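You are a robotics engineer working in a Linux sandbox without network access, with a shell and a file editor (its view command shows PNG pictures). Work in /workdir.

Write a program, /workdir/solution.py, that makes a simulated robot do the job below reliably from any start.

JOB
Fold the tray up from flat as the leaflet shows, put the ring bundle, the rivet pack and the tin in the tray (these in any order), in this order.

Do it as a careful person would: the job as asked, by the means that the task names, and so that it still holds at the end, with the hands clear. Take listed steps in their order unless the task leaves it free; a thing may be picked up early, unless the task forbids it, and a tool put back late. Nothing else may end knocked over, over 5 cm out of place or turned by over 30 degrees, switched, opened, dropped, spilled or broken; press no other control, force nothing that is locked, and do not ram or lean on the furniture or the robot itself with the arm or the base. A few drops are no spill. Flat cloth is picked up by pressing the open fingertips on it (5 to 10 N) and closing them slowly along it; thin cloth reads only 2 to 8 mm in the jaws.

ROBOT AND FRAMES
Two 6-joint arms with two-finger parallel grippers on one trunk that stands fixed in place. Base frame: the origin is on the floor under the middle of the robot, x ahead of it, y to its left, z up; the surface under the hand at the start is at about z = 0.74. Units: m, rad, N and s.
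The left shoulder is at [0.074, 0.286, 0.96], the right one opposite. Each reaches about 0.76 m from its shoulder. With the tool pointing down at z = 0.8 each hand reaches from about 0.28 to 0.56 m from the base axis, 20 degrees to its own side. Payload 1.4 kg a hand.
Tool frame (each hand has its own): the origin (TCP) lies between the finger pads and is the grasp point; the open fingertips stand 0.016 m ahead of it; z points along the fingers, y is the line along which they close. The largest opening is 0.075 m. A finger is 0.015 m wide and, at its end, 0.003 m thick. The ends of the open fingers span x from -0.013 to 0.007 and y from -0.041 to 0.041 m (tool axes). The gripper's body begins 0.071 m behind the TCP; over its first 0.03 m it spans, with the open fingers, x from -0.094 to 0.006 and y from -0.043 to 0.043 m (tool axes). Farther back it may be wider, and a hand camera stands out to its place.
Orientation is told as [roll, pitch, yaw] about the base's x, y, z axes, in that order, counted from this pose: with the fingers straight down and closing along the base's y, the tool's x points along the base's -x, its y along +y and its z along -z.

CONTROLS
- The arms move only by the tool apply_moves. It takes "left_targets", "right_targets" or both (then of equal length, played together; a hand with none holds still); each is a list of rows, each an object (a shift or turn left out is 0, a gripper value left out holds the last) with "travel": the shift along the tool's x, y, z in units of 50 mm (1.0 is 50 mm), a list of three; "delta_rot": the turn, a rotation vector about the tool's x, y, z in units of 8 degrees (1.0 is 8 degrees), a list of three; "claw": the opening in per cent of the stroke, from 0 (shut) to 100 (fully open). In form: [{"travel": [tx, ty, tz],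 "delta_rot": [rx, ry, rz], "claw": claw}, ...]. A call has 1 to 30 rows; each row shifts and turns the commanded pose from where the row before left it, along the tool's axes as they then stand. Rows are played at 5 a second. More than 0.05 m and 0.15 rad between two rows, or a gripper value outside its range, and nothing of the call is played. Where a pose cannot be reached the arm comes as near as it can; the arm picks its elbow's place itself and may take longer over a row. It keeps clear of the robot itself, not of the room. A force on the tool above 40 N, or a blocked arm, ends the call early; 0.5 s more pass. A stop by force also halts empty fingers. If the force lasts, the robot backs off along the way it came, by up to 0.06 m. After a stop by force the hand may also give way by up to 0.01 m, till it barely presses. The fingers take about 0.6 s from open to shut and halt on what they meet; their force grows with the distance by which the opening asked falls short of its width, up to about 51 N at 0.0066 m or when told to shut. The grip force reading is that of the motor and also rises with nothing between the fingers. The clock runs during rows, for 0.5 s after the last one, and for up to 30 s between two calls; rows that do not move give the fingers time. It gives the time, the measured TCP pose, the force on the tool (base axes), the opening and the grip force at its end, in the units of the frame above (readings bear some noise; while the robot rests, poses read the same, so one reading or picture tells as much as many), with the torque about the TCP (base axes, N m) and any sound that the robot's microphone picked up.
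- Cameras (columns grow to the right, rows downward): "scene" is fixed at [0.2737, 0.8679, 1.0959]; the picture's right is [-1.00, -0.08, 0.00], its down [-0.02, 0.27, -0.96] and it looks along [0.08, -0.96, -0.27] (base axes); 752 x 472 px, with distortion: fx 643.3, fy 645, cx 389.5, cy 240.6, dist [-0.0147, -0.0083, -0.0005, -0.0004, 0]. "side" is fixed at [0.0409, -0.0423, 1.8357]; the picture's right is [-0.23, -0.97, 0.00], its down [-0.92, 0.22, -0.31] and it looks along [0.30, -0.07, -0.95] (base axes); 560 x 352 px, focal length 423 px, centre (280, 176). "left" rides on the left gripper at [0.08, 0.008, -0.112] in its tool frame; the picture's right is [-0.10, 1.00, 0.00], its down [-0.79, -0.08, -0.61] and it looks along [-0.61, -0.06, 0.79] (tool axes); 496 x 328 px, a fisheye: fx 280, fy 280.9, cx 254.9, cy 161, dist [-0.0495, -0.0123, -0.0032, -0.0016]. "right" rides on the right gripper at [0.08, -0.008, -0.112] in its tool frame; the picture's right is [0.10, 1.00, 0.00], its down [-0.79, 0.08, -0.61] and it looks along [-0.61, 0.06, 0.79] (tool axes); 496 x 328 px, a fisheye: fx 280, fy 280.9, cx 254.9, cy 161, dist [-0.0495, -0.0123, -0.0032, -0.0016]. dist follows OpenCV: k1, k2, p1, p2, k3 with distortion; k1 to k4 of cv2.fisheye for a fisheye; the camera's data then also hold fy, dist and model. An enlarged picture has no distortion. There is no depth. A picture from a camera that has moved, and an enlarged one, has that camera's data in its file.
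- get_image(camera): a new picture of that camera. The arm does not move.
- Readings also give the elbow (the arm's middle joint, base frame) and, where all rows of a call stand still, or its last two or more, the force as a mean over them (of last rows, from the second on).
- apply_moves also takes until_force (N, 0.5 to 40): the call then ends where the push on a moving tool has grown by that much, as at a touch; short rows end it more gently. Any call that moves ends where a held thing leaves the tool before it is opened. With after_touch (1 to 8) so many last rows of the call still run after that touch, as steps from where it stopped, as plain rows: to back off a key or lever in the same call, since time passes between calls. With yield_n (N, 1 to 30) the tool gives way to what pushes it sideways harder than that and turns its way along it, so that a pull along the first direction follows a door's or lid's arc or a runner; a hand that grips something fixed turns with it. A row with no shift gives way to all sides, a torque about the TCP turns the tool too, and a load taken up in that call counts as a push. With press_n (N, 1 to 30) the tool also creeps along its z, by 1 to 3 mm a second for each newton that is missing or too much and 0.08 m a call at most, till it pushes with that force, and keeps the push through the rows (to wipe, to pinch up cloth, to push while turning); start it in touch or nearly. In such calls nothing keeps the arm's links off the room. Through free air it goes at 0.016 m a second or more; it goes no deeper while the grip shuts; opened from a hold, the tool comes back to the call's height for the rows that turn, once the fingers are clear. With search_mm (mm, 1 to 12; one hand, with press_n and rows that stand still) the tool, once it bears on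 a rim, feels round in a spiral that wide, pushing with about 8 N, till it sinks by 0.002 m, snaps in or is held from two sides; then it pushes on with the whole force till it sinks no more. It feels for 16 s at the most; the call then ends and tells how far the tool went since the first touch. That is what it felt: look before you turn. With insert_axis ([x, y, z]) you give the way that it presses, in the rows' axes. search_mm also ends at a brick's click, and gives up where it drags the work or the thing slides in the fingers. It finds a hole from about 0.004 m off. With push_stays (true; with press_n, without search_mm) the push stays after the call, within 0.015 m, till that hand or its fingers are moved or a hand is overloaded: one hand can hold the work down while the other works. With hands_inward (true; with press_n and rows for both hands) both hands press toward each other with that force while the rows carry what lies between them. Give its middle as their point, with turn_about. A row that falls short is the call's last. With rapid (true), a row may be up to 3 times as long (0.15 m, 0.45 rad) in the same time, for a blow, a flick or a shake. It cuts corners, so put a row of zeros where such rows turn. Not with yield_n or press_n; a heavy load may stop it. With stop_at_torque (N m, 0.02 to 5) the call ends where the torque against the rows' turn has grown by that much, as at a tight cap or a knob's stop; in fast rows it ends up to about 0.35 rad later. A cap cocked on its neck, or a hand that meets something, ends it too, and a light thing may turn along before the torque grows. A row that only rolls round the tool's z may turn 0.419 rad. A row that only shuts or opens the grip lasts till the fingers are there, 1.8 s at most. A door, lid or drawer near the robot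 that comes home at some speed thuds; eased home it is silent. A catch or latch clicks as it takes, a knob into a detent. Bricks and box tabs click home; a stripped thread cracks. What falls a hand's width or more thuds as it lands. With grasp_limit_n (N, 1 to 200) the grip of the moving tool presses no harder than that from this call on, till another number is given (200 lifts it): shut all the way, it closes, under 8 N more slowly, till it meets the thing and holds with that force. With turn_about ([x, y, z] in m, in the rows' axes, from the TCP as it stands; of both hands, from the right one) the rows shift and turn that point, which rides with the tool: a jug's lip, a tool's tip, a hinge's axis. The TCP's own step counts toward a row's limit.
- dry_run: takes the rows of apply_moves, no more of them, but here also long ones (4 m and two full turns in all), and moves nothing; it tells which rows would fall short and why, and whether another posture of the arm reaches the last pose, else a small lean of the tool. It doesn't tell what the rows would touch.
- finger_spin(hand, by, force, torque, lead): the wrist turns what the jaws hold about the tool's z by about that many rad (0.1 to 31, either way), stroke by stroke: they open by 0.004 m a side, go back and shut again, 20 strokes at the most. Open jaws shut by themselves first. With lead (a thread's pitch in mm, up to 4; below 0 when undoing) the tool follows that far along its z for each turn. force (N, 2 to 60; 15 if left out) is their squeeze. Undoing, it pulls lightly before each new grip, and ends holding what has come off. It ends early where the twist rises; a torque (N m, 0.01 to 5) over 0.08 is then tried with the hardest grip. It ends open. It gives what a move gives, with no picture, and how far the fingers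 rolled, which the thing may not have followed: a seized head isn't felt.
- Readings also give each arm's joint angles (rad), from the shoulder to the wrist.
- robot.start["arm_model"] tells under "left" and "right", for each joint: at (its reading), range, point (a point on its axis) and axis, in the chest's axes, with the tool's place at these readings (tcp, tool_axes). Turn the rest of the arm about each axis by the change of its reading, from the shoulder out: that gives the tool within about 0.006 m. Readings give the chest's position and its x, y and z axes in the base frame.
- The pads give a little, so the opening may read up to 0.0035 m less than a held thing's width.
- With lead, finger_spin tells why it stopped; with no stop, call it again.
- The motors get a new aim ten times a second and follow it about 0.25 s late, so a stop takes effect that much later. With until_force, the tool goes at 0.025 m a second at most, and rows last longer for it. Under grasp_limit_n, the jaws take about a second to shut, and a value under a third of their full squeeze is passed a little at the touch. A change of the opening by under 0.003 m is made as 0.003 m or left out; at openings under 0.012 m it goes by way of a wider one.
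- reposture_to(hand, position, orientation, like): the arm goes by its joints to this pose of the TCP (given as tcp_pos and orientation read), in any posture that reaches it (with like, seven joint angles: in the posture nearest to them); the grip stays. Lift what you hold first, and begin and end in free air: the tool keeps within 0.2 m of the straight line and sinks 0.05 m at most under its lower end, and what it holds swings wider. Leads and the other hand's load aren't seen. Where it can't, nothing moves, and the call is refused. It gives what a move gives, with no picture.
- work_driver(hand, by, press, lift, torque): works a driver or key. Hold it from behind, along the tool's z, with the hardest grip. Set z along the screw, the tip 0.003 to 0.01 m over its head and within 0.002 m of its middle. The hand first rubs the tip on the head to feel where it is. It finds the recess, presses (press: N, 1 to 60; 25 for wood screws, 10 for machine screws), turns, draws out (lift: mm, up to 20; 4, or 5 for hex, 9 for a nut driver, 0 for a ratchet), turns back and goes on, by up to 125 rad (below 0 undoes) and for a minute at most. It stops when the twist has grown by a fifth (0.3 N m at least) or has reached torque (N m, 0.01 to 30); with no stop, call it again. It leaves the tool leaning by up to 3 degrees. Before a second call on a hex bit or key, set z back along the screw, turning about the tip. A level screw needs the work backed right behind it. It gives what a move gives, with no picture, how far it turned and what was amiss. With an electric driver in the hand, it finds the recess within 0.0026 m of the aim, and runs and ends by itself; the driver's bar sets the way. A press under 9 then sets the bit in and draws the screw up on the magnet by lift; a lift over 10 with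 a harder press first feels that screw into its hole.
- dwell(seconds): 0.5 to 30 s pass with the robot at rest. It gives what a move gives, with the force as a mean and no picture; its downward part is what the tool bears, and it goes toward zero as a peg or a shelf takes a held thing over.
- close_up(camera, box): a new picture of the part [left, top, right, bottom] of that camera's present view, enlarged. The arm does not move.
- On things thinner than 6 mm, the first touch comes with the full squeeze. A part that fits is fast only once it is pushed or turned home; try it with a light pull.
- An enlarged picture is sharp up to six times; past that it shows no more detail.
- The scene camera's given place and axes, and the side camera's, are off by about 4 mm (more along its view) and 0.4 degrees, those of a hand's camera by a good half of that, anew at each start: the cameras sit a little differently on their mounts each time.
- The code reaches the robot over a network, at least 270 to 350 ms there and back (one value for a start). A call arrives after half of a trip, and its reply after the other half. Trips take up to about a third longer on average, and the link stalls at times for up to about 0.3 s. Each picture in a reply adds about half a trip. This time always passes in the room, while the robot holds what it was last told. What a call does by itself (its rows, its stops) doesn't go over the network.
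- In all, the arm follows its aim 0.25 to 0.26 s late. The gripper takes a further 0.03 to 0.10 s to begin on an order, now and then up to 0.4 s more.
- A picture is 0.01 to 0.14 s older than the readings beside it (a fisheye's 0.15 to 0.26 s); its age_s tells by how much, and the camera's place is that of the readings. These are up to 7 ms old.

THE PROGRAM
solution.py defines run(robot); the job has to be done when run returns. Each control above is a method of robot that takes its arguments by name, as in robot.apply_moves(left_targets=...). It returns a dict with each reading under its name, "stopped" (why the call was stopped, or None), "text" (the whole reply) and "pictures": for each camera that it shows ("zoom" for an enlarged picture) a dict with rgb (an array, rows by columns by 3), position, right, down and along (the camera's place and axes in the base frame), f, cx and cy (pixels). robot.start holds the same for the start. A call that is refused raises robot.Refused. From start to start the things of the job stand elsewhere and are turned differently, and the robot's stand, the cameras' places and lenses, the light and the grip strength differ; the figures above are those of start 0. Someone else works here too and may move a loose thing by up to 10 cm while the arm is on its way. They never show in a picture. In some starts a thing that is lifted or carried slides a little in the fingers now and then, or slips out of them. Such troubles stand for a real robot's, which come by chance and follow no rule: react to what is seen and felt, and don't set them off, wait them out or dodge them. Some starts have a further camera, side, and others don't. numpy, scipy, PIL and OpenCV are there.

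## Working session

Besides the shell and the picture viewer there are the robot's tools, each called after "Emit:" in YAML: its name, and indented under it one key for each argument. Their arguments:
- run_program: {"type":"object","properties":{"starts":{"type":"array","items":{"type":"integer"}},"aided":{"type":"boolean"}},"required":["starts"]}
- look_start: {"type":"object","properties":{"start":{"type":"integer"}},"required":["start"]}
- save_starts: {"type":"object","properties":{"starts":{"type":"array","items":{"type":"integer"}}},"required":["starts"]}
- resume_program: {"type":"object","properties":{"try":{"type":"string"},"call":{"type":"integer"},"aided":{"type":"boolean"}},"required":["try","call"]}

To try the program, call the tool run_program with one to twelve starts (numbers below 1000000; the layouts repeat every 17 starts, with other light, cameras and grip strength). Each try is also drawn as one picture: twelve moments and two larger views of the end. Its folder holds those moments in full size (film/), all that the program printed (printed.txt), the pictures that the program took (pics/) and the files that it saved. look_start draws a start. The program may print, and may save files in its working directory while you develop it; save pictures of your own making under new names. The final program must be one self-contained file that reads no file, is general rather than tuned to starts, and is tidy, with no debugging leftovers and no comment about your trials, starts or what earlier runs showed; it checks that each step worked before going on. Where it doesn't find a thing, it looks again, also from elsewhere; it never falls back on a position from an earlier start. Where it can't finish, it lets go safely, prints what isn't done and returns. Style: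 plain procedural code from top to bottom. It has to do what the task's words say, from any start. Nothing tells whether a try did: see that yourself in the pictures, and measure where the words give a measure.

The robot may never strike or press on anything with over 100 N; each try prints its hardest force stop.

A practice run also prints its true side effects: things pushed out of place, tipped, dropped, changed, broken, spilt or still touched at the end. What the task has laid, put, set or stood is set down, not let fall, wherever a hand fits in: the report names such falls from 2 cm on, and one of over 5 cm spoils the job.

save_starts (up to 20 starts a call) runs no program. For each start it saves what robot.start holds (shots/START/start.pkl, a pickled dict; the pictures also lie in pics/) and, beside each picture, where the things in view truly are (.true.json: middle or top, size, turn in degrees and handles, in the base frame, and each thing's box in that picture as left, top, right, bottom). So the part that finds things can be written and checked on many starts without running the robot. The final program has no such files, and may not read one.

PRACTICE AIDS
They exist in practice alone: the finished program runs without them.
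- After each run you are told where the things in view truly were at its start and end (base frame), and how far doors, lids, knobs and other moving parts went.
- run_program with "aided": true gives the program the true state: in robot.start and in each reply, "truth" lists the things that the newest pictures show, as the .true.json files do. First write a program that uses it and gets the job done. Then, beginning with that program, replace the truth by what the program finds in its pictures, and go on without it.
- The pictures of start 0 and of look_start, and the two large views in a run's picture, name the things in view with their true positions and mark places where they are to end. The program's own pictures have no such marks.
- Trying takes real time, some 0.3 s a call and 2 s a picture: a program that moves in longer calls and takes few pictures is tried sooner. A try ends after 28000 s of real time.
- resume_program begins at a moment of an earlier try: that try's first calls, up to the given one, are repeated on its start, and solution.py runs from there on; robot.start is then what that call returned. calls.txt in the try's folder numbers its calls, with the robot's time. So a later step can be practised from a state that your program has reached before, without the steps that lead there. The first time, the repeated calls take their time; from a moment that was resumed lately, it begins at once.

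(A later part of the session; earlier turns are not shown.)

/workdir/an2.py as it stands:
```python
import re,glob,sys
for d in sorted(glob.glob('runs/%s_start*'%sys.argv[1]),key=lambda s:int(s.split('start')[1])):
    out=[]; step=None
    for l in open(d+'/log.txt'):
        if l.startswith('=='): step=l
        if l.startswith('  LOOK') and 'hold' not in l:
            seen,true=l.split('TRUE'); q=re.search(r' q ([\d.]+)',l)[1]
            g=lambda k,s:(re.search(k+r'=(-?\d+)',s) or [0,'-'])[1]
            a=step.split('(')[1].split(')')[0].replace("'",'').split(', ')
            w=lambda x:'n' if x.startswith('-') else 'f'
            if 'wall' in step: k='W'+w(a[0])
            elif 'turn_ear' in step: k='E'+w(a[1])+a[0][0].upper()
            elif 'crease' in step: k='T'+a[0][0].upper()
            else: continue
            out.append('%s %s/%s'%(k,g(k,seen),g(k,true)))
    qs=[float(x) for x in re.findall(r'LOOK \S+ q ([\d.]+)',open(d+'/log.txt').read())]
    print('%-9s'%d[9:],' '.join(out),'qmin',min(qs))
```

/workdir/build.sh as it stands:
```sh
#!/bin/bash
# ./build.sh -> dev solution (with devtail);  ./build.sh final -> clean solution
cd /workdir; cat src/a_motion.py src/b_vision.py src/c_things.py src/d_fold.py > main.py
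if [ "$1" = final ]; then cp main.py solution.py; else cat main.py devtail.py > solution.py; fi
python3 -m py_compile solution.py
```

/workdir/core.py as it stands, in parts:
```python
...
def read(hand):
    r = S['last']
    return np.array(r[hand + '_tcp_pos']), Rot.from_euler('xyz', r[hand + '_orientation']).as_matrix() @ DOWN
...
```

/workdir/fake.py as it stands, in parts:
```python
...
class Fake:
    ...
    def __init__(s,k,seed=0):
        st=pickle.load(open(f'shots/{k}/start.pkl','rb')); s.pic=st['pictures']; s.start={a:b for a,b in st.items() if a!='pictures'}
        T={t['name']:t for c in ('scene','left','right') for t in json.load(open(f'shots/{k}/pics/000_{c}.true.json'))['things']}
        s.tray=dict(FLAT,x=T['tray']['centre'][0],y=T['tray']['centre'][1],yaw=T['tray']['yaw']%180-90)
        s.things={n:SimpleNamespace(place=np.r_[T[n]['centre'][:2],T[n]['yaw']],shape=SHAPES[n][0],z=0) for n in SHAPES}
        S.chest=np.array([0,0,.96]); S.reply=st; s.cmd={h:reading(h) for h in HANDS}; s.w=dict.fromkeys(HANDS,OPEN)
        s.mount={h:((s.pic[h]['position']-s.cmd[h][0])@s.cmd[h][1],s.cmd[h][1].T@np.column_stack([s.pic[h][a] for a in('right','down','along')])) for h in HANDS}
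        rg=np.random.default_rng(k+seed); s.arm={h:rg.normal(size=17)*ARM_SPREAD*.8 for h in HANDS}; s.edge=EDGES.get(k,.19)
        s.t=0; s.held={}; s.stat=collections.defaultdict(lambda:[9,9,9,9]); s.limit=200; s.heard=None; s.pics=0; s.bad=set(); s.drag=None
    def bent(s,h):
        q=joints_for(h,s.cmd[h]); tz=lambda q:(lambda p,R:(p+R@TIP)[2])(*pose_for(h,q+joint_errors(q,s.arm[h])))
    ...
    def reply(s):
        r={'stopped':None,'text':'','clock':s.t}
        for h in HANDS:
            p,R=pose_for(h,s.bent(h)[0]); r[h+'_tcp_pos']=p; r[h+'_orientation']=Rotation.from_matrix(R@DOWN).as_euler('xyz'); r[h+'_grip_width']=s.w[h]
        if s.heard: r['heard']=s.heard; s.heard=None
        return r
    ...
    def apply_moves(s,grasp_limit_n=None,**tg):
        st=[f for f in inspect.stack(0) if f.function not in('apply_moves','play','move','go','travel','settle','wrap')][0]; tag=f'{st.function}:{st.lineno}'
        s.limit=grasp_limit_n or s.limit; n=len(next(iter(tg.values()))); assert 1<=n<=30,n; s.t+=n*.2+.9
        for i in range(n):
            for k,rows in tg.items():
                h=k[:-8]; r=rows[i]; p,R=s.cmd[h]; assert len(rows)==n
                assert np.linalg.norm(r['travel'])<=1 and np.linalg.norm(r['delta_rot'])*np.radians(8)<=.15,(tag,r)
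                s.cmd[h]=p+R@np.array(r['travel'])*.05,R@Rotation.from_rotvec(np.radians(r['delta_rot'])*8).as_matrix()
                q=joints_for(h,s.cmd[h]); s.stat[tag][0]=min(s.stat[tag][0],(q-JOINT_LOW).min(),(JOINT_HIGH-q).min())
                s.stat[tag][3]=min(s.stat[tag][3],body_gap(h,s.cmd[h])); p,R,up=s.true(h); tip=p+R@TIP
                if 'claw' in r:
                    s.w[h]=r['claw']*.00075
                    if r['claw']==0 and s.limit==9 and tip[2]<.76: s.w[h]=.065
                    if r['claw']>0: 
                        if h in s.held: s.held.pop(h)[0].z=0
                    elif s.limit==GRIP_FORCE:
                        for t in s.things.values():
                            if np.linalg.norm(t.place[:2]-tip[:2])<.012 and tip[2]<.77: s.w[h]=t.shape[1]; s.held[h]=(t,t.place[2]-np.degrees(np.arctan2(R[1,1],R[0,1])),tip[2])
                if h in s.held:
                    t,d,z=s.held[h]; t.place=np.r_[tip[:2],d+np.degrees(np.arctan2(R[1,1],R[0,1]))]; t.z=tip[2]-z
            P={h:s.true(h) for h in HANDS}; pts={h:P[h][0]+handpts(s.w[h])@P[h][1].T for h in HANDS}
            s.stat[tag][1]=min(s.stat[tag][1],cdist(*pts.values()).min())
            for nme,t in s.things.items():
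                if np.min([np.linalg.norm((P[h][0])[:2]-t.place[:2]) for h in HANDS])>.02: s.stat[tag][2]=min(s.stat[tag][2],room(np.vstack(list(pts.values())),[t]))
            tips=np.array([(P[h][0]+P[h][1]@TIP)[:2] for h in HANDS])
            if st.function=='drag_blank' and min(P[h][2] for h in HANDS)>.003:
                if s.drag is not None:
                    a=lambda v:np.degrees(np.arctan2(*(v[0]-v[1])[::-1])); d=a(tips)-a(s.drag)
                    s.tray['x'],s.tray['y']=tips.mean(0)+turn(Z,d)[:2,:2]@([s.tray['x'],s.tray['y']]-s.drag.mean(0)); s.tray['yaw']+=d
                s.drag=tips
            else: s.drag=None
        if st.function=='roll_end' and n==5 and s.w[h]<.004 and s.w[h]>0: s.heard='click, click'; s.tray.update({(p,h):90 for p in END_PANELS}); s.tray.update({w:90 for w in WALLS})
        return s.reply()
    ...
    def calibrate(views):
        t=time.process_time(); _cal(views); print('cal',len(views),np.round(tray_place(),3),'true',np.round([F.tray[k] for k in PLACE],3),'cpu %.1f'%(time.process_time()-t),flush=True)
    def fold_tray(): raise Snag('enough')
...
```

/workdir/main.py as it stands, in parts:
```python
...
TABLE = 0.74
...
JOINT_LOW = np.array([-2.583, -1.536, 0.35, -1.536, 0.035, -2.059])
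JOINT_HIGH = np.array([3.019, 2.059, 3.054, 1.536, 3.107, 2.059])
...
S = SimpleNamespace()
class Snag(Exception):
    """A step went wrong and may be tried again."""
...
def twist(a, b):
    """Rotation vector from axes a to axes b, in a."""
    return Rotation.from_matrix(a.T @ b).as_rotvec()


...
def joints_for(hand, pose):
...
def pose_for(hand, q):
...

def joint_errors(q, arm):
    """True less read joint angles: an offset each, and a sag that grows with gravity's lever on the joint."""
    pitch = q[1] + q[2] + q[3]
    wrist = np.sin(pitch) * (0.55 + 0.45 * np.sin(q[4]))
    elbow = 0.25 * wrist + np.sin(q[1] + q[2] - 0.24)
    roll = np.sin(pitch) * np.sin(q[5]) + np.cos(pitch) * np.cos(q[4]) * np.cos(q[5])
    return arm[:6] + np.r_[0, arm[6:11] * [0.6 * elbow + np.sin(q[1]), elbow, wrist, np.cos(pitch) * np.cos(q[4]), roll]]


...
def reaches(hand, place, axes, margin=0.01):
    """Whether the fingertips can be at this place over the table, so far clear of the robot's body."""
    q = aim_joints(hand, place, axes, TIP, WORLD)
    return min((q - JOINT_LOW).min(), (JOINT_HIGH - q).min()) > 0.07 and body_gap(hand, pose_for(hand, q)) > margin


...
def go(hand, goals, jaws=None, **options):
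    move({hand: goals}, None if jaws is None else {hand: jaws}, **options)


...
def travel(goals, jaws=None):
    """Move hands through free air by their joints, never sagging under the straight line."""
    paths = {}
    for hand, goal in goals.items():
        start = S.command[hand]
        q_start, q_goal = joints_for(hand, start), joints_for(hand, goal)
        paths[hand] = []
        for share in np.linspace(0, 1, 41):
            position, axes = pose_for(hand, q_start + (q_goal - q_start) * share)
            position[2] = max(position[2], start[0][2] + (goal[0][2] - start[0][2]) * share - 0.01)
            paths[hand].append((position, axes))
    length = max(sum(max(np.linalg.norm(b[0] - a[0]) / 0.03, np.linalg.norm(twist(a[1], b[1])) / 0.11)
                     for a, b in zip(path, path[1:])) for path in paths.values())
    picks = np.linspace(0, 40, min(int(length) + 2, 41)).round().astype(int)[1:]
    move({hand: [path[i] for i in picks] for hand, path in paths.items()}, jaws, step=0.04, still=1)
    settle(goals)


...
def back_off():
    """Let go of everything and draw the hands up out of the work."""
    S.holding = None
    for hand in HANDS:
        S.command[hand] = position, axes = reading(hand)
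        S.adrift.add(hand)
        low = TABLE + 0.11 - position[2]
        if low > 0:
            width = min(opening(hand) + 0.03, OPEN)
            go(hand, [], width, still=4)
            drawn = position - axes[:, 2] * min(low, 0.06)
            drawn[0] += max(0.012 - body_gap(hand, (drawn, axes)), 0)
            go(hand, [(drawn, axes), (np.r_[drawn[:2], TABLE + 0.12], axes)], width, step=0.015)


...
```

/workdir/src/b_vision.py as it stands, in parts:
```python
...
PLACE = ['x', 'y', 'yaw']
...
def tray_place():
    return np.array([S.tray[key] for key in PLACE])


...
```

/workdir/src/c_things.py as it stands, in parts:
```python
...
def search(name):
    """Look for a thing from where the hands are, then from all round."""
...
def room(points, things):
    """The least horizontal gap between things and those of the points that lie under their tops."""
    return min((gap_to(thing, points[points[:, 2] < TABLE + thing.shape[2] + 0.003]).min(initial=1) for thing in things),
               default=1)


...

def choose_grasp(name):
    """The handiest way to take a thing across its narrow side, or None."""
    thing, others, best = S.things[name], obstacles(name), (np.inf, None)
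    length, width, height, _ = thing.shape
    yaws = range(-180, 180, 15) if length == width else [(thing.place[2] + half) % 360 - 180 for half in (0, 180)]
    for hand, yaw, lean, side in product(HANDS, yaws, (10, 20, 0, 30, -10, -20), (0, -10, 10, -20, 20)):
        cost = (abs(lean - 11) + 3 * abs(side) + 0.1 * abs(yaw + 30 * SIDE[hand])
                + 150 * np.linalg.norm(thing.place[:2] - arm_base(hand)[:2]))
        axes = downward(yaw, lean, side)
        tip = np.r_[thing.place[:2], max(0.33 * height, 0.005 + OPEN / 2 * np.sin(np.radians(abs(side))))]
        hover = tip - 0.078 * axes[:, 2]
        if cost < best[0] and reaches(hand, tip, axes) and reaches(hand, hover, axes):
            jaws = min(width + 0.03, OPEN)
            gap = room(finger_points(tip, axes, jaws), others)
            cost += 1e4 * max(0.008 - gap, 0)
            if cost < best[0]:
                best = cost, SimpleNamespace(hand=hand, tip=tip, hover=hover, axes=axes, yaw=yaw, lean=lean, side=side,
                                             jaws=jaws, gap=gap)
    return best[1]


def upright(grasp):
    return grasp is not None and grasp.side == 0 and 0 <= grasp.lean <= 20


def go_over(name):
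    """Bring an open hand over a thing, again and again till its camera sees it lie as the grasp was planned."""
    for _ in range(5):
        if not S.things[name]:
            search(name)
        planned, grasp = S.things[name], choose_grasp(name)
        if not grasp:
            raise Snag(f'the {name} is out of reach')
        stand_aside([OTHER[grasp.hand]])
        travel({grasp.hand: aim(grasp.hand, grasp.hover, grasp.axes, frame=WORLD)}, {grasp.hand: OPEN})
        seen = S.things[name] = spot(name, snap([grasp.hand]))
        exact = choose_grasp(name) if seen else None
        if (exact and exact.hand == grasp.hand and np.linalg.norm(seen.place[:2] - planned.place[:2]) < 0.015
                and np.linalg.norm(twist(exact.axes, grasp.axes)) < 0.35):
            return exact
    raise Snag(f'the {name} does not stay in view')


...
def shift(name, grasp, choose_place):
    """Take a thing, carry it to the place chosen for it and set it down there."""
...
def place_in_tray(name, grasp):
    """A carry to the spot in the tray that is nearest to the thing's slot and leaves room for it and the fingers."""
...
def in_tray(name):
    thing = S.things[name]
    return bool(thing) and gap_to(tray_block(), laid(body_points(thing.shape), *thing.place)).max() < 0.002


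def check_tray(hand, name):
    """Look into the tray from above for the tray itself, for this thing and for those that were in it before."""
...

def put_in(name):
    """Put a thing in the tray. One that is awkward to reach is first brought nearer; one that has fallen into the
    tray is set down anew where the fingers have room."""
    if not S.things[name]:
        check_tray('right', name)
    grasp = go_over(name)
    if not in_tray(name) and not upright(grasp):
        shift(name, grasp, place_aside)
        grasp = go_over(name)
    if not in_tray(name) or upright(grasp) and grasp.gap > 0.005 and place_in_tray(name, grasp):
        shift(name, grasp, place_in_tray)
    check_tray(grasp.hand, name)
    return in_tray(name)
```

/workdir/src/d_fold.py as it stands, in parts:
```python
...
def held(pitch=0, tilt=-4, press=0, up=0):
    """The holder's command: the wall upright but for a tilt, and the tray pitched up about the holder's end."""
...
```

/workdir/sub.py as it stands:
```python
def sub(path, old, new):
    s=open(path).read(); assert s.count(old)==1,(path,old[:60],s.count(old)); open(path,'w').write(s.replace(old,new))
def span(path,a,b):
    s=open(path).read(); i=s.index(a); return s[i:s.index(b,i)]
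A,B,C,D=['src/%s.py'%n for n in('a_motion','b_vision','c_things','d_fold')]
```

```bash
cd /workdir; python3 - <<'E'
from sub import *
sub('fake.py',"if st.function=='roll_end' and n==5 and s.w[h]<.004 and s.w[h]>0:","if st.function=='seat_tabs' and n>6 and S.clicks<2:")
sub('fake.py',"t.z=tip[2]-z\n","""t.z=tip[2]-z
                    if s.slips and S.stage=='folded' and t.z>.03 and np.linalg.norm(t.place[:2]-[s.tray['x'],s.tray['y']])<s.slips[0]:
                        s.slips.pop(0); t.z=0; t.place[2]+=25; s.held.pop(h); s.w[h]=.01; print('   slip',t.place); return {**s.reply(),'stopped':'stopped in row %d: the held thing left the tool'%(i+1)}
""")
sub('fake.py',"s.drag=None\n    def bent","s.drag=None; s.slips=[float(x) for x in __import__('os').environ.get('SLIP','').split()]\n    def bent")
sub('fake.py',"t=time.process_time(); _cal(views); print('cal',len(views),np.round(tray_place(),3),'true',np.round([F.tray[k] for k in PLACE],3),'cpu %.1f'%(time.process_time()-t),flush=True)","t=time.process_time(); ok=_cal(views); print('cal',len(views),np.round(tray_place(),3),'true',np.round([F.tray[k] for k in PLACE],3),'cpu %.1f'%(time.process_time()-t),flush=True); return ok")
E
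(SLIP="0.065 0.2" python3 fake.py 1 6 10 > o1.txt 2>&1 &  SLIP="0.2 0.2 0.06 0.06" python3 fake.py 14 16 5 > o2.txt 2>&1; wait); cat o1.txt o2.txt
```

```text
   slip [  0.383   0.05  204.031]
Trouble as I put the ring bundle in the tray: stopped in row 25: the held thing left the tool
   slip [ 0.346 -0.189  0.334]
Trouble as I put the rivet pack in the tray: stopped in row 15: the held thing left the tool
The tray is folded and the three things are in it.
1 sim 690 cpu 33 pics 68 home 0.385 look err [1.4 1.1 0.4 6.3 0.1] [[1.0, 54.0], [-2.0, -51.0], [0.0, 1.0]]
     tilt_up:1095 [ 0.451  0.049  0.198 -0.006]
     release:1099 [ 0.504  0.045  0.195 -0.004]
   slip [ 0.385  0.056 21.518]
Trouble as I put the ring bundle in the tray: stopped in row 19: the held thing left the tool
   slip [   0.415   -0.193 -144.971]
Trouble as I put the rivet pack in the tray: stopped in row 14: the held thing left the tool
The tray is folded and the three things are in it.
6 sim 680 cpu 34 pics 67 home 0.385 look err [0.9 1.1 0.3 0.9 0.1] [[3.0, 53.0], [-3.0, -51.0], [1.0, 1.0]]
     tilt_up:1095 [ 0.422  0.052  0.125 -0.   ]
     release:1099 [ 0.408  0.046  0.122 -0.009]
   slip [   0.386    0.055 -156.081]
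Trouble as I put the ring bundle in the tray: stopped in row 26: the held thing left the tool
   slip [  0.395  -0.192 178.652]
Trouble as I put the rivet pack in the tray: stopped in row 14: the held thing left the tool
The tray is folded and the three things are in it.
10 sim 683 cpu 31 pics 68 home 0.385 look err [1.2 1.1 0.3 1.1 0.1] [[1.0, 54.0], [-1.0, -50.0], [0.0, 2.0]]
     bite:1090 [0.642 0.044 0.069 0.007]
     set_down:1082 [0.642 0.044 0.069 0.007]
     tilt_up:1095 [ 0.468  0.044  0.069 -0.014]
     release:1099 [ 0.565  0.044  0.071 -0.003]
   slip [ 0.369  0.193 50.272]
Trouble as I put the ring bundle in the tray: stopped in row 10: the held thing left the tool
   slip [ 0.369  0.191 75.273]
Trouble as I put the ring bundle in the tray: stopped in row 2: the held thing left the tool
   slip [  0.388   0.059 197.059]
Trouble as I put the ring bundle in the tray: stopped in row 26: the held thing left the tool
   slip [  0.383  -0.051 381.811]
Trouble as I put the rivet pack in the tray: stopped in row 25: the held thing left the tool
The tray is folded and the three things are in it.
14 sim 733 cpu 35 pics 69 home 0.385 look err [1.2 0.8 0.2 0.6 0.1] [[3.0, 59.0], [-2.0, -51.0], [1.0, 9.0]]
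     shift:879 [0.563 0.207 0.004 0.014]
     set_down:1082 [0.55  0.016 0.044 0.016]
     tilt_up:1095 [0.484 0.015 0.016 0.003]
     release:1099 [-0.052  0.019  0.016 -0.001]
     raise_wall:1123 [0.643 0.013 0.059 0.041]
     raise_wall:1124 [0.238 0.01  0.05  0.06 ]
   slip [   0.421    0.186 -130.493]
Trouble as I put the ring bundle in the tray: stopped in row 18: the held thing left the tool
   slip [   0.421    0.184 -105.493]
Trouble as I put the ring bundle in the tray: stopped in row 2: the held thing left the tool
   slip [ 0.383  0.061 21.32 ]
Trouble as I put the ring bundle in the tray: stopped in row 26: the held thing left the tool
   slip [   0.383   -0.048 -152.988]
Trouble as I put the rivet pack in the tray: stopped in row 25: the held thing left the tool
The tray is folded and the three things are in it.
16 sim 744 cpu 35 pics 70 home 0.385 look err [2.5 0.7 0.4 4.2 0.1] [[3.0, 59.0], [3.0, -50.0], [2.0, 8.0]]
     tilt_up:1095 [0.591 0.047 0.109 0.006]
     release:1099 [ 0.467  0.044  0.107 -0.014]
   slip [ 0.442  0.196 22.561]
Trouble as I put the ring bundle in the tray: stopped in row 15: the held thing left the tool
   slip [ 0.441  0.194 47.561]
Trouble as I put the ring bundle in the tray: stopped in row 2: the held thing left the tool
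   slip [ 0.387  0.058 26.018]
Trouble as I put the ring bundle in the tray: stopped in row 15: the held thing left the tool
Trouble as I put the ring bundle in the tray: the ring bundle does not stay in view
Trouble as I put the ring bundle in the tray: the ring bundle does not stay in view
Trouble as I put the ring bundle in the tray: the ring bundle does not stay in view
Stopped: could not put the ring bundle in the tray.
Not done: put the rivet pack in the tray; put the tin in the tray.
5 sim 824 cpu 33 pics 74 home 0.385 look err [1.1 2.  0.4 3.9 0.1] [[0.0, 54.0], [-108.0, -284.0], [-17.0, -341.0]]
     go_over:831 [-0.095  0.188  1.     0.069]
     tilt_up:1095 [0.561 0.044 0.103 0.006]
     back_off:303 [-0.107  0.182  1.     0.078]
```

```bash
cd /workdir; python3 - <<'E'
s=open('fake.py').read()
s=s.replace("                s.stat[tag][3]=min(","                if __import__('os').environ.get('J') and min((q-JOINT_LOW).min(),(JOINT_HIGH-q).min())<0: print(tag,h,i,n,q,s.cmd[h][0])\n                s.stat[tag][3]=min(")
open('fake.py','w').write(s)
E
J=1 SLIP="0.2 0.2 0.06 0.06" python3 fake.py 14 16 5 2>&1 | cut -c1-150 | head -70
```

```text
release:1099 left 3 8 [ 0.485  1.527  0.298  1.42   1.447 -1.15 ] [0.505 0.087 0.727]
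   slip [ 0.369  0.193 50.272]
Trouble as I put the ring bundle in the tray: stopped in row 10: the held thing left the tool
   slip [ 0.369  0.191 75.273]
Trouble as I put the ring bundle in the tray: stopped in row 2: the held thing left the tool
   slip [  0.388   0.059 197.059]
Trouble as I put the ring bundle in the tray: stopped in row 26: the held thing left the tool
   slip [  0.383  -0.051 381.811]
Trouble as I put the rivet pack in the tray: stopped in row 25: the held thing left the tool
The tray is folded and the three things are in it.
14 sim 733 cpu 31 pics 69 home 0.385 look err [1.2 0.8 0.2 0.6 0.1] [[3.0, 59.0], [-2.0, -51.0], [1.0, 9.0]]
     shift:879 [0.563 0.207 0.004 0.014]
     set_down:1082 [0.55  0.016 0.044 0.016]
     tilt_up:1095 [0.484 0.015 0.016 0.003]
     release:1099 [-0.052  0.019  0.016 -0.001]
     raise_wall:1123 [0.643 0.013 0.059 0.041]
     raise_wall:1124 [0.238 0.01  0.05  0.06 ]
   slip [   0.421    0.186 -130.493]
Trouble as I put the ring bundle in the tray: stopped in row 18: the held thing left the tool
   slip [   0.421    0.184 -105.493]
Trouble as I put the ring bundle in the tray: stopped in row 2: the held thing left the tool
   slip [ 0.383  0.061 21.32 ]
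Trouble as I put the ring bundle in the tray: stopped in row 26: the held thing left the tool
   slip [   0.383   -0.048 -152.988]
Trouble as I put the rivet pack in the tray: stopped in row 25: the held thing left the tool
The tray is folded and the three things are in it.
16 sim 744 cpu 30 pics 70 home 0.385 look err [2.5 0.7 0.4 4.2 0.1] [[3.0, 59.0], [3.0, -50.0], [2.0, 8.0]]
     tilt_up:1095 [0.591 0.047 0.109 0.006]
     release:1099 [ 0.467  0.044  0.107 -0.014]
   slip [ 0.442  0.196 22.561]
Trouble as I put the ring bundle in the tray: stopped in row 15: the held thing left the tool
   slip [ 0.441  0.194 47.561]
Trouble as I put the ring bundle in the tray: stopped in row 2: the held thing left the tool
   slip [ 0.387  0.058 26.018]
Trouble as I put the ring bundle in the tray: stopped in row 15: the held thing left the tool
Trouble as I put the ring bundle in the tray: the ring bundle does not stay in view
Trouble as I put the ring bundle in the tray: the ring bundle does not stay in view
back_off:303 left 2 4 [0.88  1.073 0.783 1.586 1.938 1.274] [ 0.343 -0.01   0.845]
back_off:303 left 3 4 [0.88  1.071 0.728 1.643 1.938 1.274] [ 0.343 -0.01   0.86 ]
go_over:831 left 0 30 [0.878 1.065 0.744 1.631 1.929 1.195] [ 0.341 -0.008  0.86 ]
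go_over:831 left 1 30 [0.876 1.058 0.76  1.619 1.92  1.115] [ 0.339 -0.005  0.86 ]
go_over:831 left 2 30 [0.875 1.052 0.775 1.609 1.911 1.036] [ 0.337 -0.002  0.86 ]
go_over:831 left 3 30 [0.873 1.046 0.791 1.598 1.902 0.956] [0.336 0.001 0.86 ]
go_over:831 left 4 30 [0.872 1.04  0.807 1.586 1.893 0.876] [0.335 0.005 0.861]
go_over:831 left 5 30 [0.87  1.034 0.822 1.575 1.884 0.797] [0.334 0.008 0.861]
go_over:831 left 6 30 [0.868 1.028 0.838 1.564 1.875 0.718] [0.334 0.011 0.861]
go_over:831 left 7 30 [0.867 1.021 0.853 1.553 1.866 0.638] [0.333 0.014 0.861]
go_over:831 left 8 30 [0.865 1.015 0.869 1.541 1.857 0.558] [0.333 0.017 0.861]
Trouble as I put the ring bundle in the tray: the ring bundle does not stay in view
Stopped: could not put the ring bundle in the tray.
Not done: put the rivet pack in the tray; put the tin in the tray.
5 sim 824 cpu 30 pics 74 home 0.385 look err [1.1 2.  0.4 3.9 0.1] [[0.0, 54.0], [-108.0, -284.0], [-17.0, -341.0]]
     go_over:831 [-0.095  0.188  1.     0.069]
     tilt_up:1095 [0.561 0.044 0.103 0.006]
     back_off:303 [-0.107  0.182  1.     0.078]
```

```bash
cd /workdir; python3 - <<'E'
from sub import *
sub(A,'''def joint_errors(q, arm):''','''def within_limits(hand, pose):
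    return pose_for(hand, np.clip(joints_for(hand, pose), JOINT_LOW, JOINT_HIGH))


def joint_errors(q, arm):''')
sub(A,"            paths[hand].append((position, axes))\n","            paths[hand].append(within_limits(hand, (position, axes)))\n")
sub(A,"            go(hand, [(drawn, axes), (np.r_[drawn[:2], TABLE + 0.12], axes)], width, step=0.015)\n",
      "            go(hand, [within_limits(hand, (place, axes)) for place in np.linspace(drawn, np.r_[drawn[:2], TABLE + 0.12], 4)],\n               width, step=0.015)\n")
sub(C,'''def choose_grasp(name):
    """The handiest way to take a thing across its narrow side, or None."""''','''def choose_grasp(name, like=None):
    """The handiest way to take a thing across its narrow side, or None; like limits the choice to ones near that."""''')
sub(C,'''        if cost < best[0] and reaches(hand, tip, axes) and reaches(hand, hover, axes):
''','''        if like and (hand != like.hand or np.linalg.norm(twist(axes, like.axes)) > 0.35):
            continue
        if cost < best[0] and reaches(hand, tip, axes) and reaches(hand, hover, axes):
''')
sub(C,span(C,"        exact = choose_grasp(name) if seen","    raise Snag(f'the {name} does not stay in view')"),
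'''        if seen and np.linalg.norm(seen.place[:2] - planned.place[:2]) < 0.015:
            exact = choose_grasp(name, grasp)
            if exact and exact.gap > min(grasp.gap - 0.004, 0.003):
                return exact
''')
s=open(C).read(); i=s.index('def put_in(')
open(C,'w').write(s[:i]+'''def put_in(name):
    """Put a thing in the tray. One that is awkward to reach is first brought nearer; one that has fallen into the
    tray is set down anew if the fingers have room."""
    if not S.things[name]:
        check_tray('right', name)
        search(name)
    if in_tray(name):
        grasp = choose_grasp(name)
        if not (upright(grasp) and grasp.gap > 0.006 and place_in_tray(name, grasp)):
            return True
    grasp = go_over(name)
    if not upright(grasp) and not in_tray(name):
        shift(name, grasp, place_aside)
        grasp = go_over(name)
    shift(name, grasp, place_in_tray)
    check_tray(grasp.hand, name)
    return in_tray(name)
''')
E
./build.sh; (SLIP="0.065 0.2 0.03" python3 fake.py 1 6 10 8 > o1.txt 2>&1 &  SLIP="0.2 0.06 0.06 0.02" python3 fake.py 14 16 5 9 > o2.txt 2>&1; wait); cat o1.txt o2.txt | grep -v 'tilt_up\|release\|bite\|set_down\|raise_wall' | cut -c1-160
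```

```text
   slip [  0.383   0.05  204.031]
Trouble as I put the ring bundle in the tray: stopped in row 25: the held thing left the tool
   slip [ 0.345 -0.19   0.095]
Trouble as I put the rivet pack in the tray: stopped in row 15: the held thing left the tool
   slip [  0.392  -0.03  199.493]
Trouble as I put the tin in the tray: stopped in row 23: the held thing left the tool
The tray is folded and the three things are in it.
1 sim 670 cpu 33 pics 69 home 0.385 look err [1.2 2.2 0.3 6.3 0.1] [[1.0, 54.0], [-2.0, -49.0], [11.0, -26.0]]
   slip [ 0.385  0.056 21.518]
Trouble as I put the ring bundle in the tray: stopped in row 19: the held thing left the tool
   slip [   0.416   -0.193 -144.794]
Trouble as I put the rivet pack in the tray: stopped in row 14: the held thing left the tool
   slip [  0.377  -0.02  218.107]
Trouble as I put the tin in the tray: stopped in row 17: the held thing left the tool
The tray is folded and the three things are in it.
6 sim 661 cpu 33 pics 68 home 0.385 look err [0.9 1.1 0.3 0.9 0.1] [[3.0, 53.0], [-3.0, -51.0], [-6.0, -23.0]]
   slip [   0.386    0.055 -156.081]
Trouble as I put the ring bundle in the tray: stopped in row 26: the held thing left the tool
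   slip [  0.395  -0.192 178.707]
Trouble as I put the rivet pack in the tray: stopped in row 14: the held thing left the tool
   slip [  0.375  -0.018 104.637]
Trouble as I put the tin in the tray: stopped in row 15: the held thing left the tool
The tray is folded and the three things are in it.
10 sim 647 cpu 35 pics 66 home 0.385 look err [0.7 1.1 0.3 1.1 0.1] [[1.0, 54.0], [-1.0, -51.0], [-10.0, -18.0]]
   slip [  0.418   0.054 204.129]
Trouble as I put the ring bundle in the tray: stopped in row 25: the held thing left the tool
   slip [ 0.398 -0.187 -2.851]
Trouble as I put the rivet pack in the tray: stopped in row 9: the held thing left the tool
   slip [  0.434  -0.021 220.477]
Trouble as I put the tin in the tray: stopped in row 23: the held thing left the tool
The tray is folded and the three things are in it.
8 sim 648 cpu 34 pics 66 home 0.416 look err [0.9 1.5 0.3 0.8 0.1] [[2.0, 54.0], [-1.0, -51.0], [18.0, -21.0]]
   slip [ 0.369  0.193 50.272]
Trouble as I put the ring bundle in the tray: stopped in row 10: the held thing left the tool
   slip [ 0.389  0.053 22.873]
Trouble as I put the ring bundle in the tray: stopped in row 15: the held thing left the tool
   slip [  0.383  -0.051 382.07 ]
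Trouble as I put the rivet pack in the tray: stopped in row 25: the held thing left the tool
   slip [  0.379  -0.019 -86.433]
Trouble as I put the tin in the tray: stopped in row 14: the held thing left the tool
The tray is folded and the three things are in it.
14 sim 666 cpu 33 pics 68 home 0.385 look err [1.2 0.7 0.2 0.6 0.1] [[4.0, 54.0], [-2.0, -50.0], [-6.0, -19.0]]
   slip [   0.421    0.186 -130.493]
Trouble as I put the ring bundle in the tray: stopped in row 18: the held thing left the tool
   slip [   0.382    0.056 -155.3  ]
Trouble as I put the ring bundle in the tray: stopped in row 15: the held thing left the tool
   slip [   0.383   -0.049 -152.864]
Trouble as I put the rivet pack in the tray: stopped in row 25: the held thing left the tool
   slip [  0.376  -0.015 255.178]
Trouble as I put the tin in the tray: stopped in row 14: the held thing left the tool
The tray is folded and the three things are in it.
16 sim 690 cpu 32 pics 71 home 0.385 look err [2.4 0.7 0.4 4.2 0.1] [[2.0, 54.0], [3.0, -50.0], [-4.0, -17.0]]
   slip [ 0.442  0.196 22.561]
Trouble as I put the ring bundle in the tray: stopped in row 15: the held thing left the tool
   slip [ 0.388  0.058 25.428]
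Trouble as I put the ring bundle in the tray: stopped in row 15: the held thing left the tool
   slip [   0.39    -0.046 -153.997]
Trouble as I put the rivet pack in the tray: stopped in row 15: the held thing left the tool
   slip [ 0.389 -0.006 70.277]
Trouble as I put the tin in the tray: stopped in row 24: the held thing left the tool
The tray is folded and the three things are in it.
5 sim 666 cpu 40 pics 71 home 0.385 look err [1.3 2.  0.4 3.9 0.1] [[1.0, 55.0], [2.0, -49.0], [2.0, 7.0]]
     shift:875 [ 0.469  0.25  -0.     0.032]
     shift:879 [0.486 0.209 0.002 0.033]
     shift:886 [0.563 0.209 0.002 0.13 ]
   slip [  0.332   0.19  201.594]
Trouble as I put the ring bundle in the tray: stopped in row 8: the held thing left the tool
   slip [  0.385   0.059 201.706]
Trouble as I put the ring bundle in the tray: stopped in row 15: the held thing left the tool
   slip [   0.381   -0.046 -165.585]
Trouble as I put the rivet pack in the tray: stopped in row 25: the held thing left the tool
   slip [ 0.379 -0.006 81.424]
Trouble as I put the tin in the tray: stopped in row 24: the held thing left the tool
The tray is folded and the three things are in it.
9 sim 685 cpu 37 pics 73 home 0.385 look err [0.5 1.  0.3 0.8 0.1] [[3.0, 54.0], [-1.0, -50.0], [1.0, 4.0]]
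     shift:875 [ 0.644  0.249 -0.002  0.015]
     shift:879 [0.591 0.209 0.002 0.022]
```

```bash
cd /workdir
./build.sh
```

```text
(no output)
```

Emit:
run_program:
  starts: [205,210,214,201,203,235,241,228,239,244,248,254]
  aided: true

```text
start 205: the program ran to its end; ended at 719 s after 308 calls; force stops 0; side effects: none; picture: runs/061_start205/film.png
truly, at the start (base frame, m): tray middle [0.395, 0.091, 0.741], turned 118.0 degrees; ring bundle middle [0.419, 0.379, 0.761], turned 173.0 degrees; tray inside top [0.392, 0.089, 0.742], turned 118.0 degrees; rivet pack middle [0.382, -0.312, 0.756], turned -29.0 degrees; tin middle [0.522, -0.186, 0.756], turned 120.0 degrees; tray right outer wall middle [0.336, 0.203, 0.741], turned to 0.0 degrees (shut 90.0, open 0.0); tray right wall top middle [0.323, 0.229, 0.741], turned to 0.0 degrees (shut 90.0, open 0.0); tray left back ear middle [0.375, -0.064, 0.741], turned to 0.0 degrees (shut 90.0, open 0.0); tray right back ear middle [0.256, 0.162, 0.741], turned to 0.0 degrees (shut 90.0, open 0.0); tray right inner wall middle [0.31, 0.253, 0.741], turned to 0.0 degrees (shut 90.0, open 0.0); tray right front ear middle [0.416, 0.246, 0.741], turned to 0.0 degrees (shut 90.0, open 0.0); tray back wall middle [0.314, 0.048, 0.741], turned to 0.0 degrees (shut 90.0, open 0.0); tray front wall middle [0.477, 0.134, 0.741], turned to 0.0 degrees (shut 90.0, open 0.0); tray left wall top middle [0.468, -0.046, 0.741], turned to 0.0 degrees (shut 90.0, open 0.0); tray left inner wall middle [0.481, -0.071, 0.741], turned to 0.0 degrees (shut 90.0, open 0.0); tray left outer wall middle [0.454, -0.021, 0.741], turned to 0.0 degrees (shut 90.0, open 0.0)
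truly, at the end (base frame, m): tray middle [0.39, 0.007, 0.741], turned 93.0 degrees; ring bundle middle [0.386, 0.062, 0.763], turned -180.0 degrees; tray inside top [0.386, 0.006, 0.742], turned 93.0 degrees; rivet pack middle [0.394, -0.043, 0.758], turned 2.0 degrees; tin middle [0.389, 0.017, 0.758], turned -178.0 degrees; tray left wall top middle [0.394, -0.092, 0.793], turned to 89.0 degrees (shut 90.0, open 0.0); tray right wall top middle [0.385, 0.105, 0.793], turned to 88.4 degrees (shut 90.0, open 0.0); tray left back ear middle [0.358, -0.094, 0.765], turned to 89.6 degrees (shut 90.0, open 0.0); tray right back ear middle [0.348, 0.103, 0.765], turned to 89.6 degrees (shut 90.0, open 0.0); tray left outer wall middle [0.394, -0.094, 0.767], turned to 89.5 degrees (shut 90.0, open 0.0); tray right outer wall middle [0.385, 0.107, 0.767], turned to 89.5 degrees (shut 90.0, open 0.0); tray left inner wall middle [0.394, -0.089, 0.767], turned to 90.2 degrees (shut 90.0, open 0.0); tray right inner wall middle [0.385, 0.102, 0.767], turned to 90.8 degrees (shut 90.0, open 0.0); tray left front ear middle [0.431, -0.09, 0.766], turned to 89.6 degrees (shut 90.0, open 0.0); tray right front ear middle [0.422, 0.107, 0.766], turned to 89.6 degrees (shut 90.0, open 0.0); tray back wall middle [0.324, 0.003, 0.767], turned to 90.0 degrees (shut 90.0, open 0.0)
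truly, parts that move: tray right outer wall turns from 90 (shut) to 0 (open) degrees: 0 at the start, 0 to 90.5 on the way, 89.5 at the end; tray right wall top turns from 90 (shut) to 0 (open) degrees: 0 at the start, 0 to 126.8 on the way, 88.4 at the end; tray left back ear turns from 90 (shut) to 0 (open) degrees: 0 at the start, -27.7 to 168.9 on the way, 89.6 at the end; tray right back ear turns from 90 (shut) to 0 (open) degrees: 0 at the start, -27.7 to 171 on the way, 89.6 at the end; tray right inner wall turns from 90 (shut) to 0 (open) degrees: 0 at the start, 0 to 106.5 on the way, 90.8 at the end; tray right front ear turns from 90 (shut) to 0 (open) degrees: 0 at the start, -7.7 to 168.8 on the way, 89.6 at the end; tray back wall turns from 90 (shut) to 0 (open) degrees: 0 at the start, 0 to 150.1 on the way, 90 at the end; tray front wall turns from 90 (shut) to 0 (open) degrees: 0 at the start, 0 to 141.4 on the way, 89.4 at the end
The tray is folded and the three things are in it.

start 210: the program ran to its end; ended at 823 s after 377 calls; force stops 0; side effects: none; picture: runs/061_start210/film.png
truly, at the start (base frame, m): tray middle [0.487, 0.17, 0.741], turned -127.0 degrees; ring bundle middle [0.364, 0.379, 0.761], turned 74.0 degrees; tray inside top [0.49, 0.168, 0.742], turned -127.0 degrees; rivet pack middle [0.401, -0.166, 0.756], turned -155.0 degrees; tin middle [0.365, -0.28, 0.756], turned 141.0 degrees; tray right front ear middle [0.337, 0.124, 0.741], turned to 0.0 degrees (shut 90.0, open 0.0); tray front wall middle [0.413, 0.226, 0.741], turned to 0.0 degrees (shut 90.0, open 0.0); tray right inner wall middle [0.376, 0.025, 0.741], turned to 0.0 degrees (shut 90.0, open 0.0); tray right outer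 wall middle [0.41, 0.069, 0.741], turned to 0.0 degrees (shut 90.0, open 0.0); tray right wall top middle [0.392, 0.047, 0.741], turned to 0.0 degrees (shut 90.0, open 0.0); tray left front ear middle [0.492, 0.327, 0.741], turned to 0.0 degrees (shut 90.0, open 0.0); tray right back ear middle [0.481, 0.014, 0.741], turned to 0.0 degrees (shut 90.0, open 0.0); tray back wall middle [0.56, 0.115, 0.741], turned to 0.0 degrees (shut 90.0, open 0.0); tray left outer wall middle [0.564, 0.271, 0.741], turned to 0.0 degrees (shut 90.0, open 0.0); tray left wall top middle [0.581, 0.294, 0.741], turned to 0.0 degrees (shut 90.0, open 0.0); tray left inner wall middle [0.598, 0.316, 0.741], turned to 0.0 degrees (shut 90.0, open 0.0)
truly, at the end (base frame, m): tray middle [0.395, -0.017, 0.741], turned -93.0 degrees; ring bundle middle [0.364, 0.379, 0.761], turned 74.0 degrees; tray inside top [0.399, -0.017, 0.742], turned -93.0 degrees; rivet pack middle [0.438, -0.368, 0.756], turned -155.0 degrees; tin middle [0.297, -0.278, 0.756], turned 141.0 degrees; tray right inner wall middle [0.384, -0.2, 0.742], turned to -0.0 degrees (shut 90.0, open 0.0); tray left inner wall middle [0.405, 0.153, 0.77], turned to 2.1 degrees (shut 90.0, open 0.0); tray right wall top middle [0.386, -0.172, 0.742], turned to 0.1 degrees (shut 90.0, open 0.0); tray right front ear middle [0.347, -0.125, 0.768], turned to 66.0 degrees (shut 90.0, open 0.0); tray left wall top middle [0.404, 0.137, 0.748], turned to 47.5 degrees (shut 90.0, open 0.0); tray left front ear middle [0.36, 0.095, 0.768], turned to 67.3 degrees (shut 90.0, open 0.0); tray right outer wall middle [0.388, -0.144, 0.741], turned to 0.8 degrees (shut 90.0, open 0.0); tray left outer wall middle [0.402, 0.11, 0.743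], turned to 5.2 degrees (shut 90.0, open 0.0); tray right back ear middle [0.429, -0.117, 0.769], turned to 89.8 degrees (shut 90.0, open 0.0); tray left back ear middle [0.441, 0.079, 0.769], turned to 90.6 degrees (shut 90.0, open 0.0); tray front wall middle [0.327, -0.013, 0.767], turned to 85.3 degrees (shut 90.0, open 0.0)
truly, parts that move: tray right front ear turns from 90 (shut) to 0 (open) degrees: 0 at the start, -19.8 to 126.7 on the way, 66 at the end; tray front wall turns from 90 (shut) to 0 (open) degrees: 0 at the start, 0 to 146.3 on the way, 85.3 at the end; tray right inner wall turns from 90 (shut) to 0 (open) degrees: 0 at the start, 0 to 0 on the way, -0 at the end; tray right outer wall turns from 90 (shut) to 0 (open) degrees: 0 at the start, 0 to 5.6 on the way, 0.8 at the end; tray right wall top turns from 90 (shut) to 0 (open) degrees: 0 at the start, 0 to 0.1 on the way, 0.1 at the end; tray left front ear turns from 90 (shut) to 0 (open) degrees: 0 at the start, -19.8 to 128.8 on the way, 67.3 at the end; tray right back ear turns from 90 (shut) to 0 (open) degrees: 0 at the start, -3.7 to 170 on the way, 89.8 at the end; tray back wall turns from 90 (shut) to 0 (open) degrees: 0 at the start, 0 to 138.2 on the way, 82.6 at the end
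Stopped: could not close an end.
Not done: fold the tray; put the ring bundle in the tray; put the rivet pack in the tray; put the tin in the tray.

start 214: the program ran to its end; ended at 709 s after 305 calls; force stops 0; side effects: none; picture: runs/061_start214/film.png
truly, at the start (base frame, m): tray middle [0.42, 0.131, 0.741], turned 117.0 degrees; ring bundle middle [0.539, 0.491, 0.761], turned -161.0 degrees; tray inside top [0.416, 0.129, 0.742], turned 117.0 degrees; rivet pack middle [0.412, -0.174, 0.756], turned 125.0 degrees; tin middle [0.261, -0.232, 0.756], turned 53.0 degrees; tray left back ear middle [0.396, -0.024, 0.741], turned to 0.0 degrees (shut 90.0, open 0.0); tray right outer wall middle [0.363, 0.244, 0.741], turned to 0.0 degrees (shut 90.0, open 0.0); tray right back ear middle [0.282, 0.204, 0.741], turned to 0.0 degrees (shut 90.0, open 0.0); tray right wall top middle [0.35, 0.27, 0.741], turned to 0.0 degrees (shut 90.0, open 0.0); tray right inner wall middle [0.338, 0.295, 0.741], turned to 0.0 degrees (shut 90.0, open 0.0); tray back wall middle [0.337, 0.09, 0.741], turned to 0.0 degrees (shut 90.0, open 0.0); tray right front ear middle [0.444, 0.285, 0.741], turned to 0.0 degrees (shut 90.0, open 0.0); tray left wall top middle [0.489, -0.008, 0.741], turned to 0.0 degrees (shut 90.0, open 0.0); tray left outer wall middle [0.477, 0.017, 0.741], turned to 0.0 degrees (shut 90.0, open 0.0); tray left inner wall middle [0.502, -0.033, 0.741], turned to 0.0 degrees (shut 90.0, open 0.0); tray front wall middle [0.502, 0.172, 0.741], turned to 0.0 degrees (shut 90.0, open 0.0)
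truly, at the end (base frame, m): tray middle [0.4, 0.01, 0.741], turned 91.0 degrees; ring bundle middle [0.396, 0.064, 0.763], turned -179.0 degrees; tray inside top [0.396, 0.01, 0.742], turned 91.0 degrees; rivet pack middle [0.405, -0.04, 0.758], turned -179.0 degrees; tin middle [0.401, 0.012, 0.758], turned 82.0 degrees; tray left wall top middle [0.402, -0.089, 0.793], turned to 88.5 degrees (shut 90.0, open 0.0); tray left back ear middle [0.366, -0.089, 0.766], turned to 89.6 degrees (shut 90.0, open 0.0); tray right wall top middle [0.398, 0.109, 0.793], turned to 89.2 degrees (shut 90.0, open 0.0); tray right back ear middle [0.361, 0.108, 0.766], turned to 89.6 degrees (shut 90.0, open 0.0); tray left outer wall middle [0.402, -0.091, 0.767], turned to 89.5 degrees (shut 90.0, open 0.0); tray left inner wall middle [0.402, -0.086, 0.767], turned to 90.7 degrees (shut 90.0, open 0.0); tray right outer wall middle [0.398, 0.111, 0.767], turned to 89.5 degrees (shut 90.0, open 0.0); tray right inner wall middle [0.398, 0.106, 0.767], turned to 91.1 degrees (shut 90.0, open 0.0); tray left front ear middle [0.439, -0.088, 0.766], turned to 89.6 degrees (shut 90.0, open 0.0); tray right front ear middle [0.435, 0.109, 0.766], turned to 89.6 degrees (shut 90.0, open 0.0); tray back wall middle [0.334, 0.008, 0.767], turned to 89.5 degrees (shut 90.0, open 0.0)
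truly, parts that move: tray left back ear turns from 90 (shut) to 0 (open) degrees: 0 at the start, -17.1 to 166.9 on the way, 89.6 at the end; tray right outer wall turns from 90 (shut) to 0 (open) degrees: 0 at the start, 0 to 90.5 on the way, 89.5 at the end; tray right back ear turns from 90 (shut) to 0 (open) degrees: 0 at the start, -17.1 to 169.5 on the way, 89.6 at the end; tray right wall top turns from 90 (shut) to 0 (open) degrees: 0 at the start, 0 to 126 on the way, 89.2 at the end; tray right inner wall turns from 90 (shut) to 0 (open) degrees: 0 at the start, 0 to 107.5 on the way, 91.1 at the end; tray back wall turns from 90 (shut) to 0 (open) degrees: 0 at the start, 0 to 145.3 on the way, 89.5 at the end; tray right front ear turns from 90 (shut) to 0 (open) degrees: 0 at the start, -8.9 to 168 on the way, 89.6 at the end; tray left wall top turns from 90 (shut) to 0 (open) degrees: 0 at the start, 0 to 132.6 on the way, 88.5 at the end
The tray is folded and the three things are in it.

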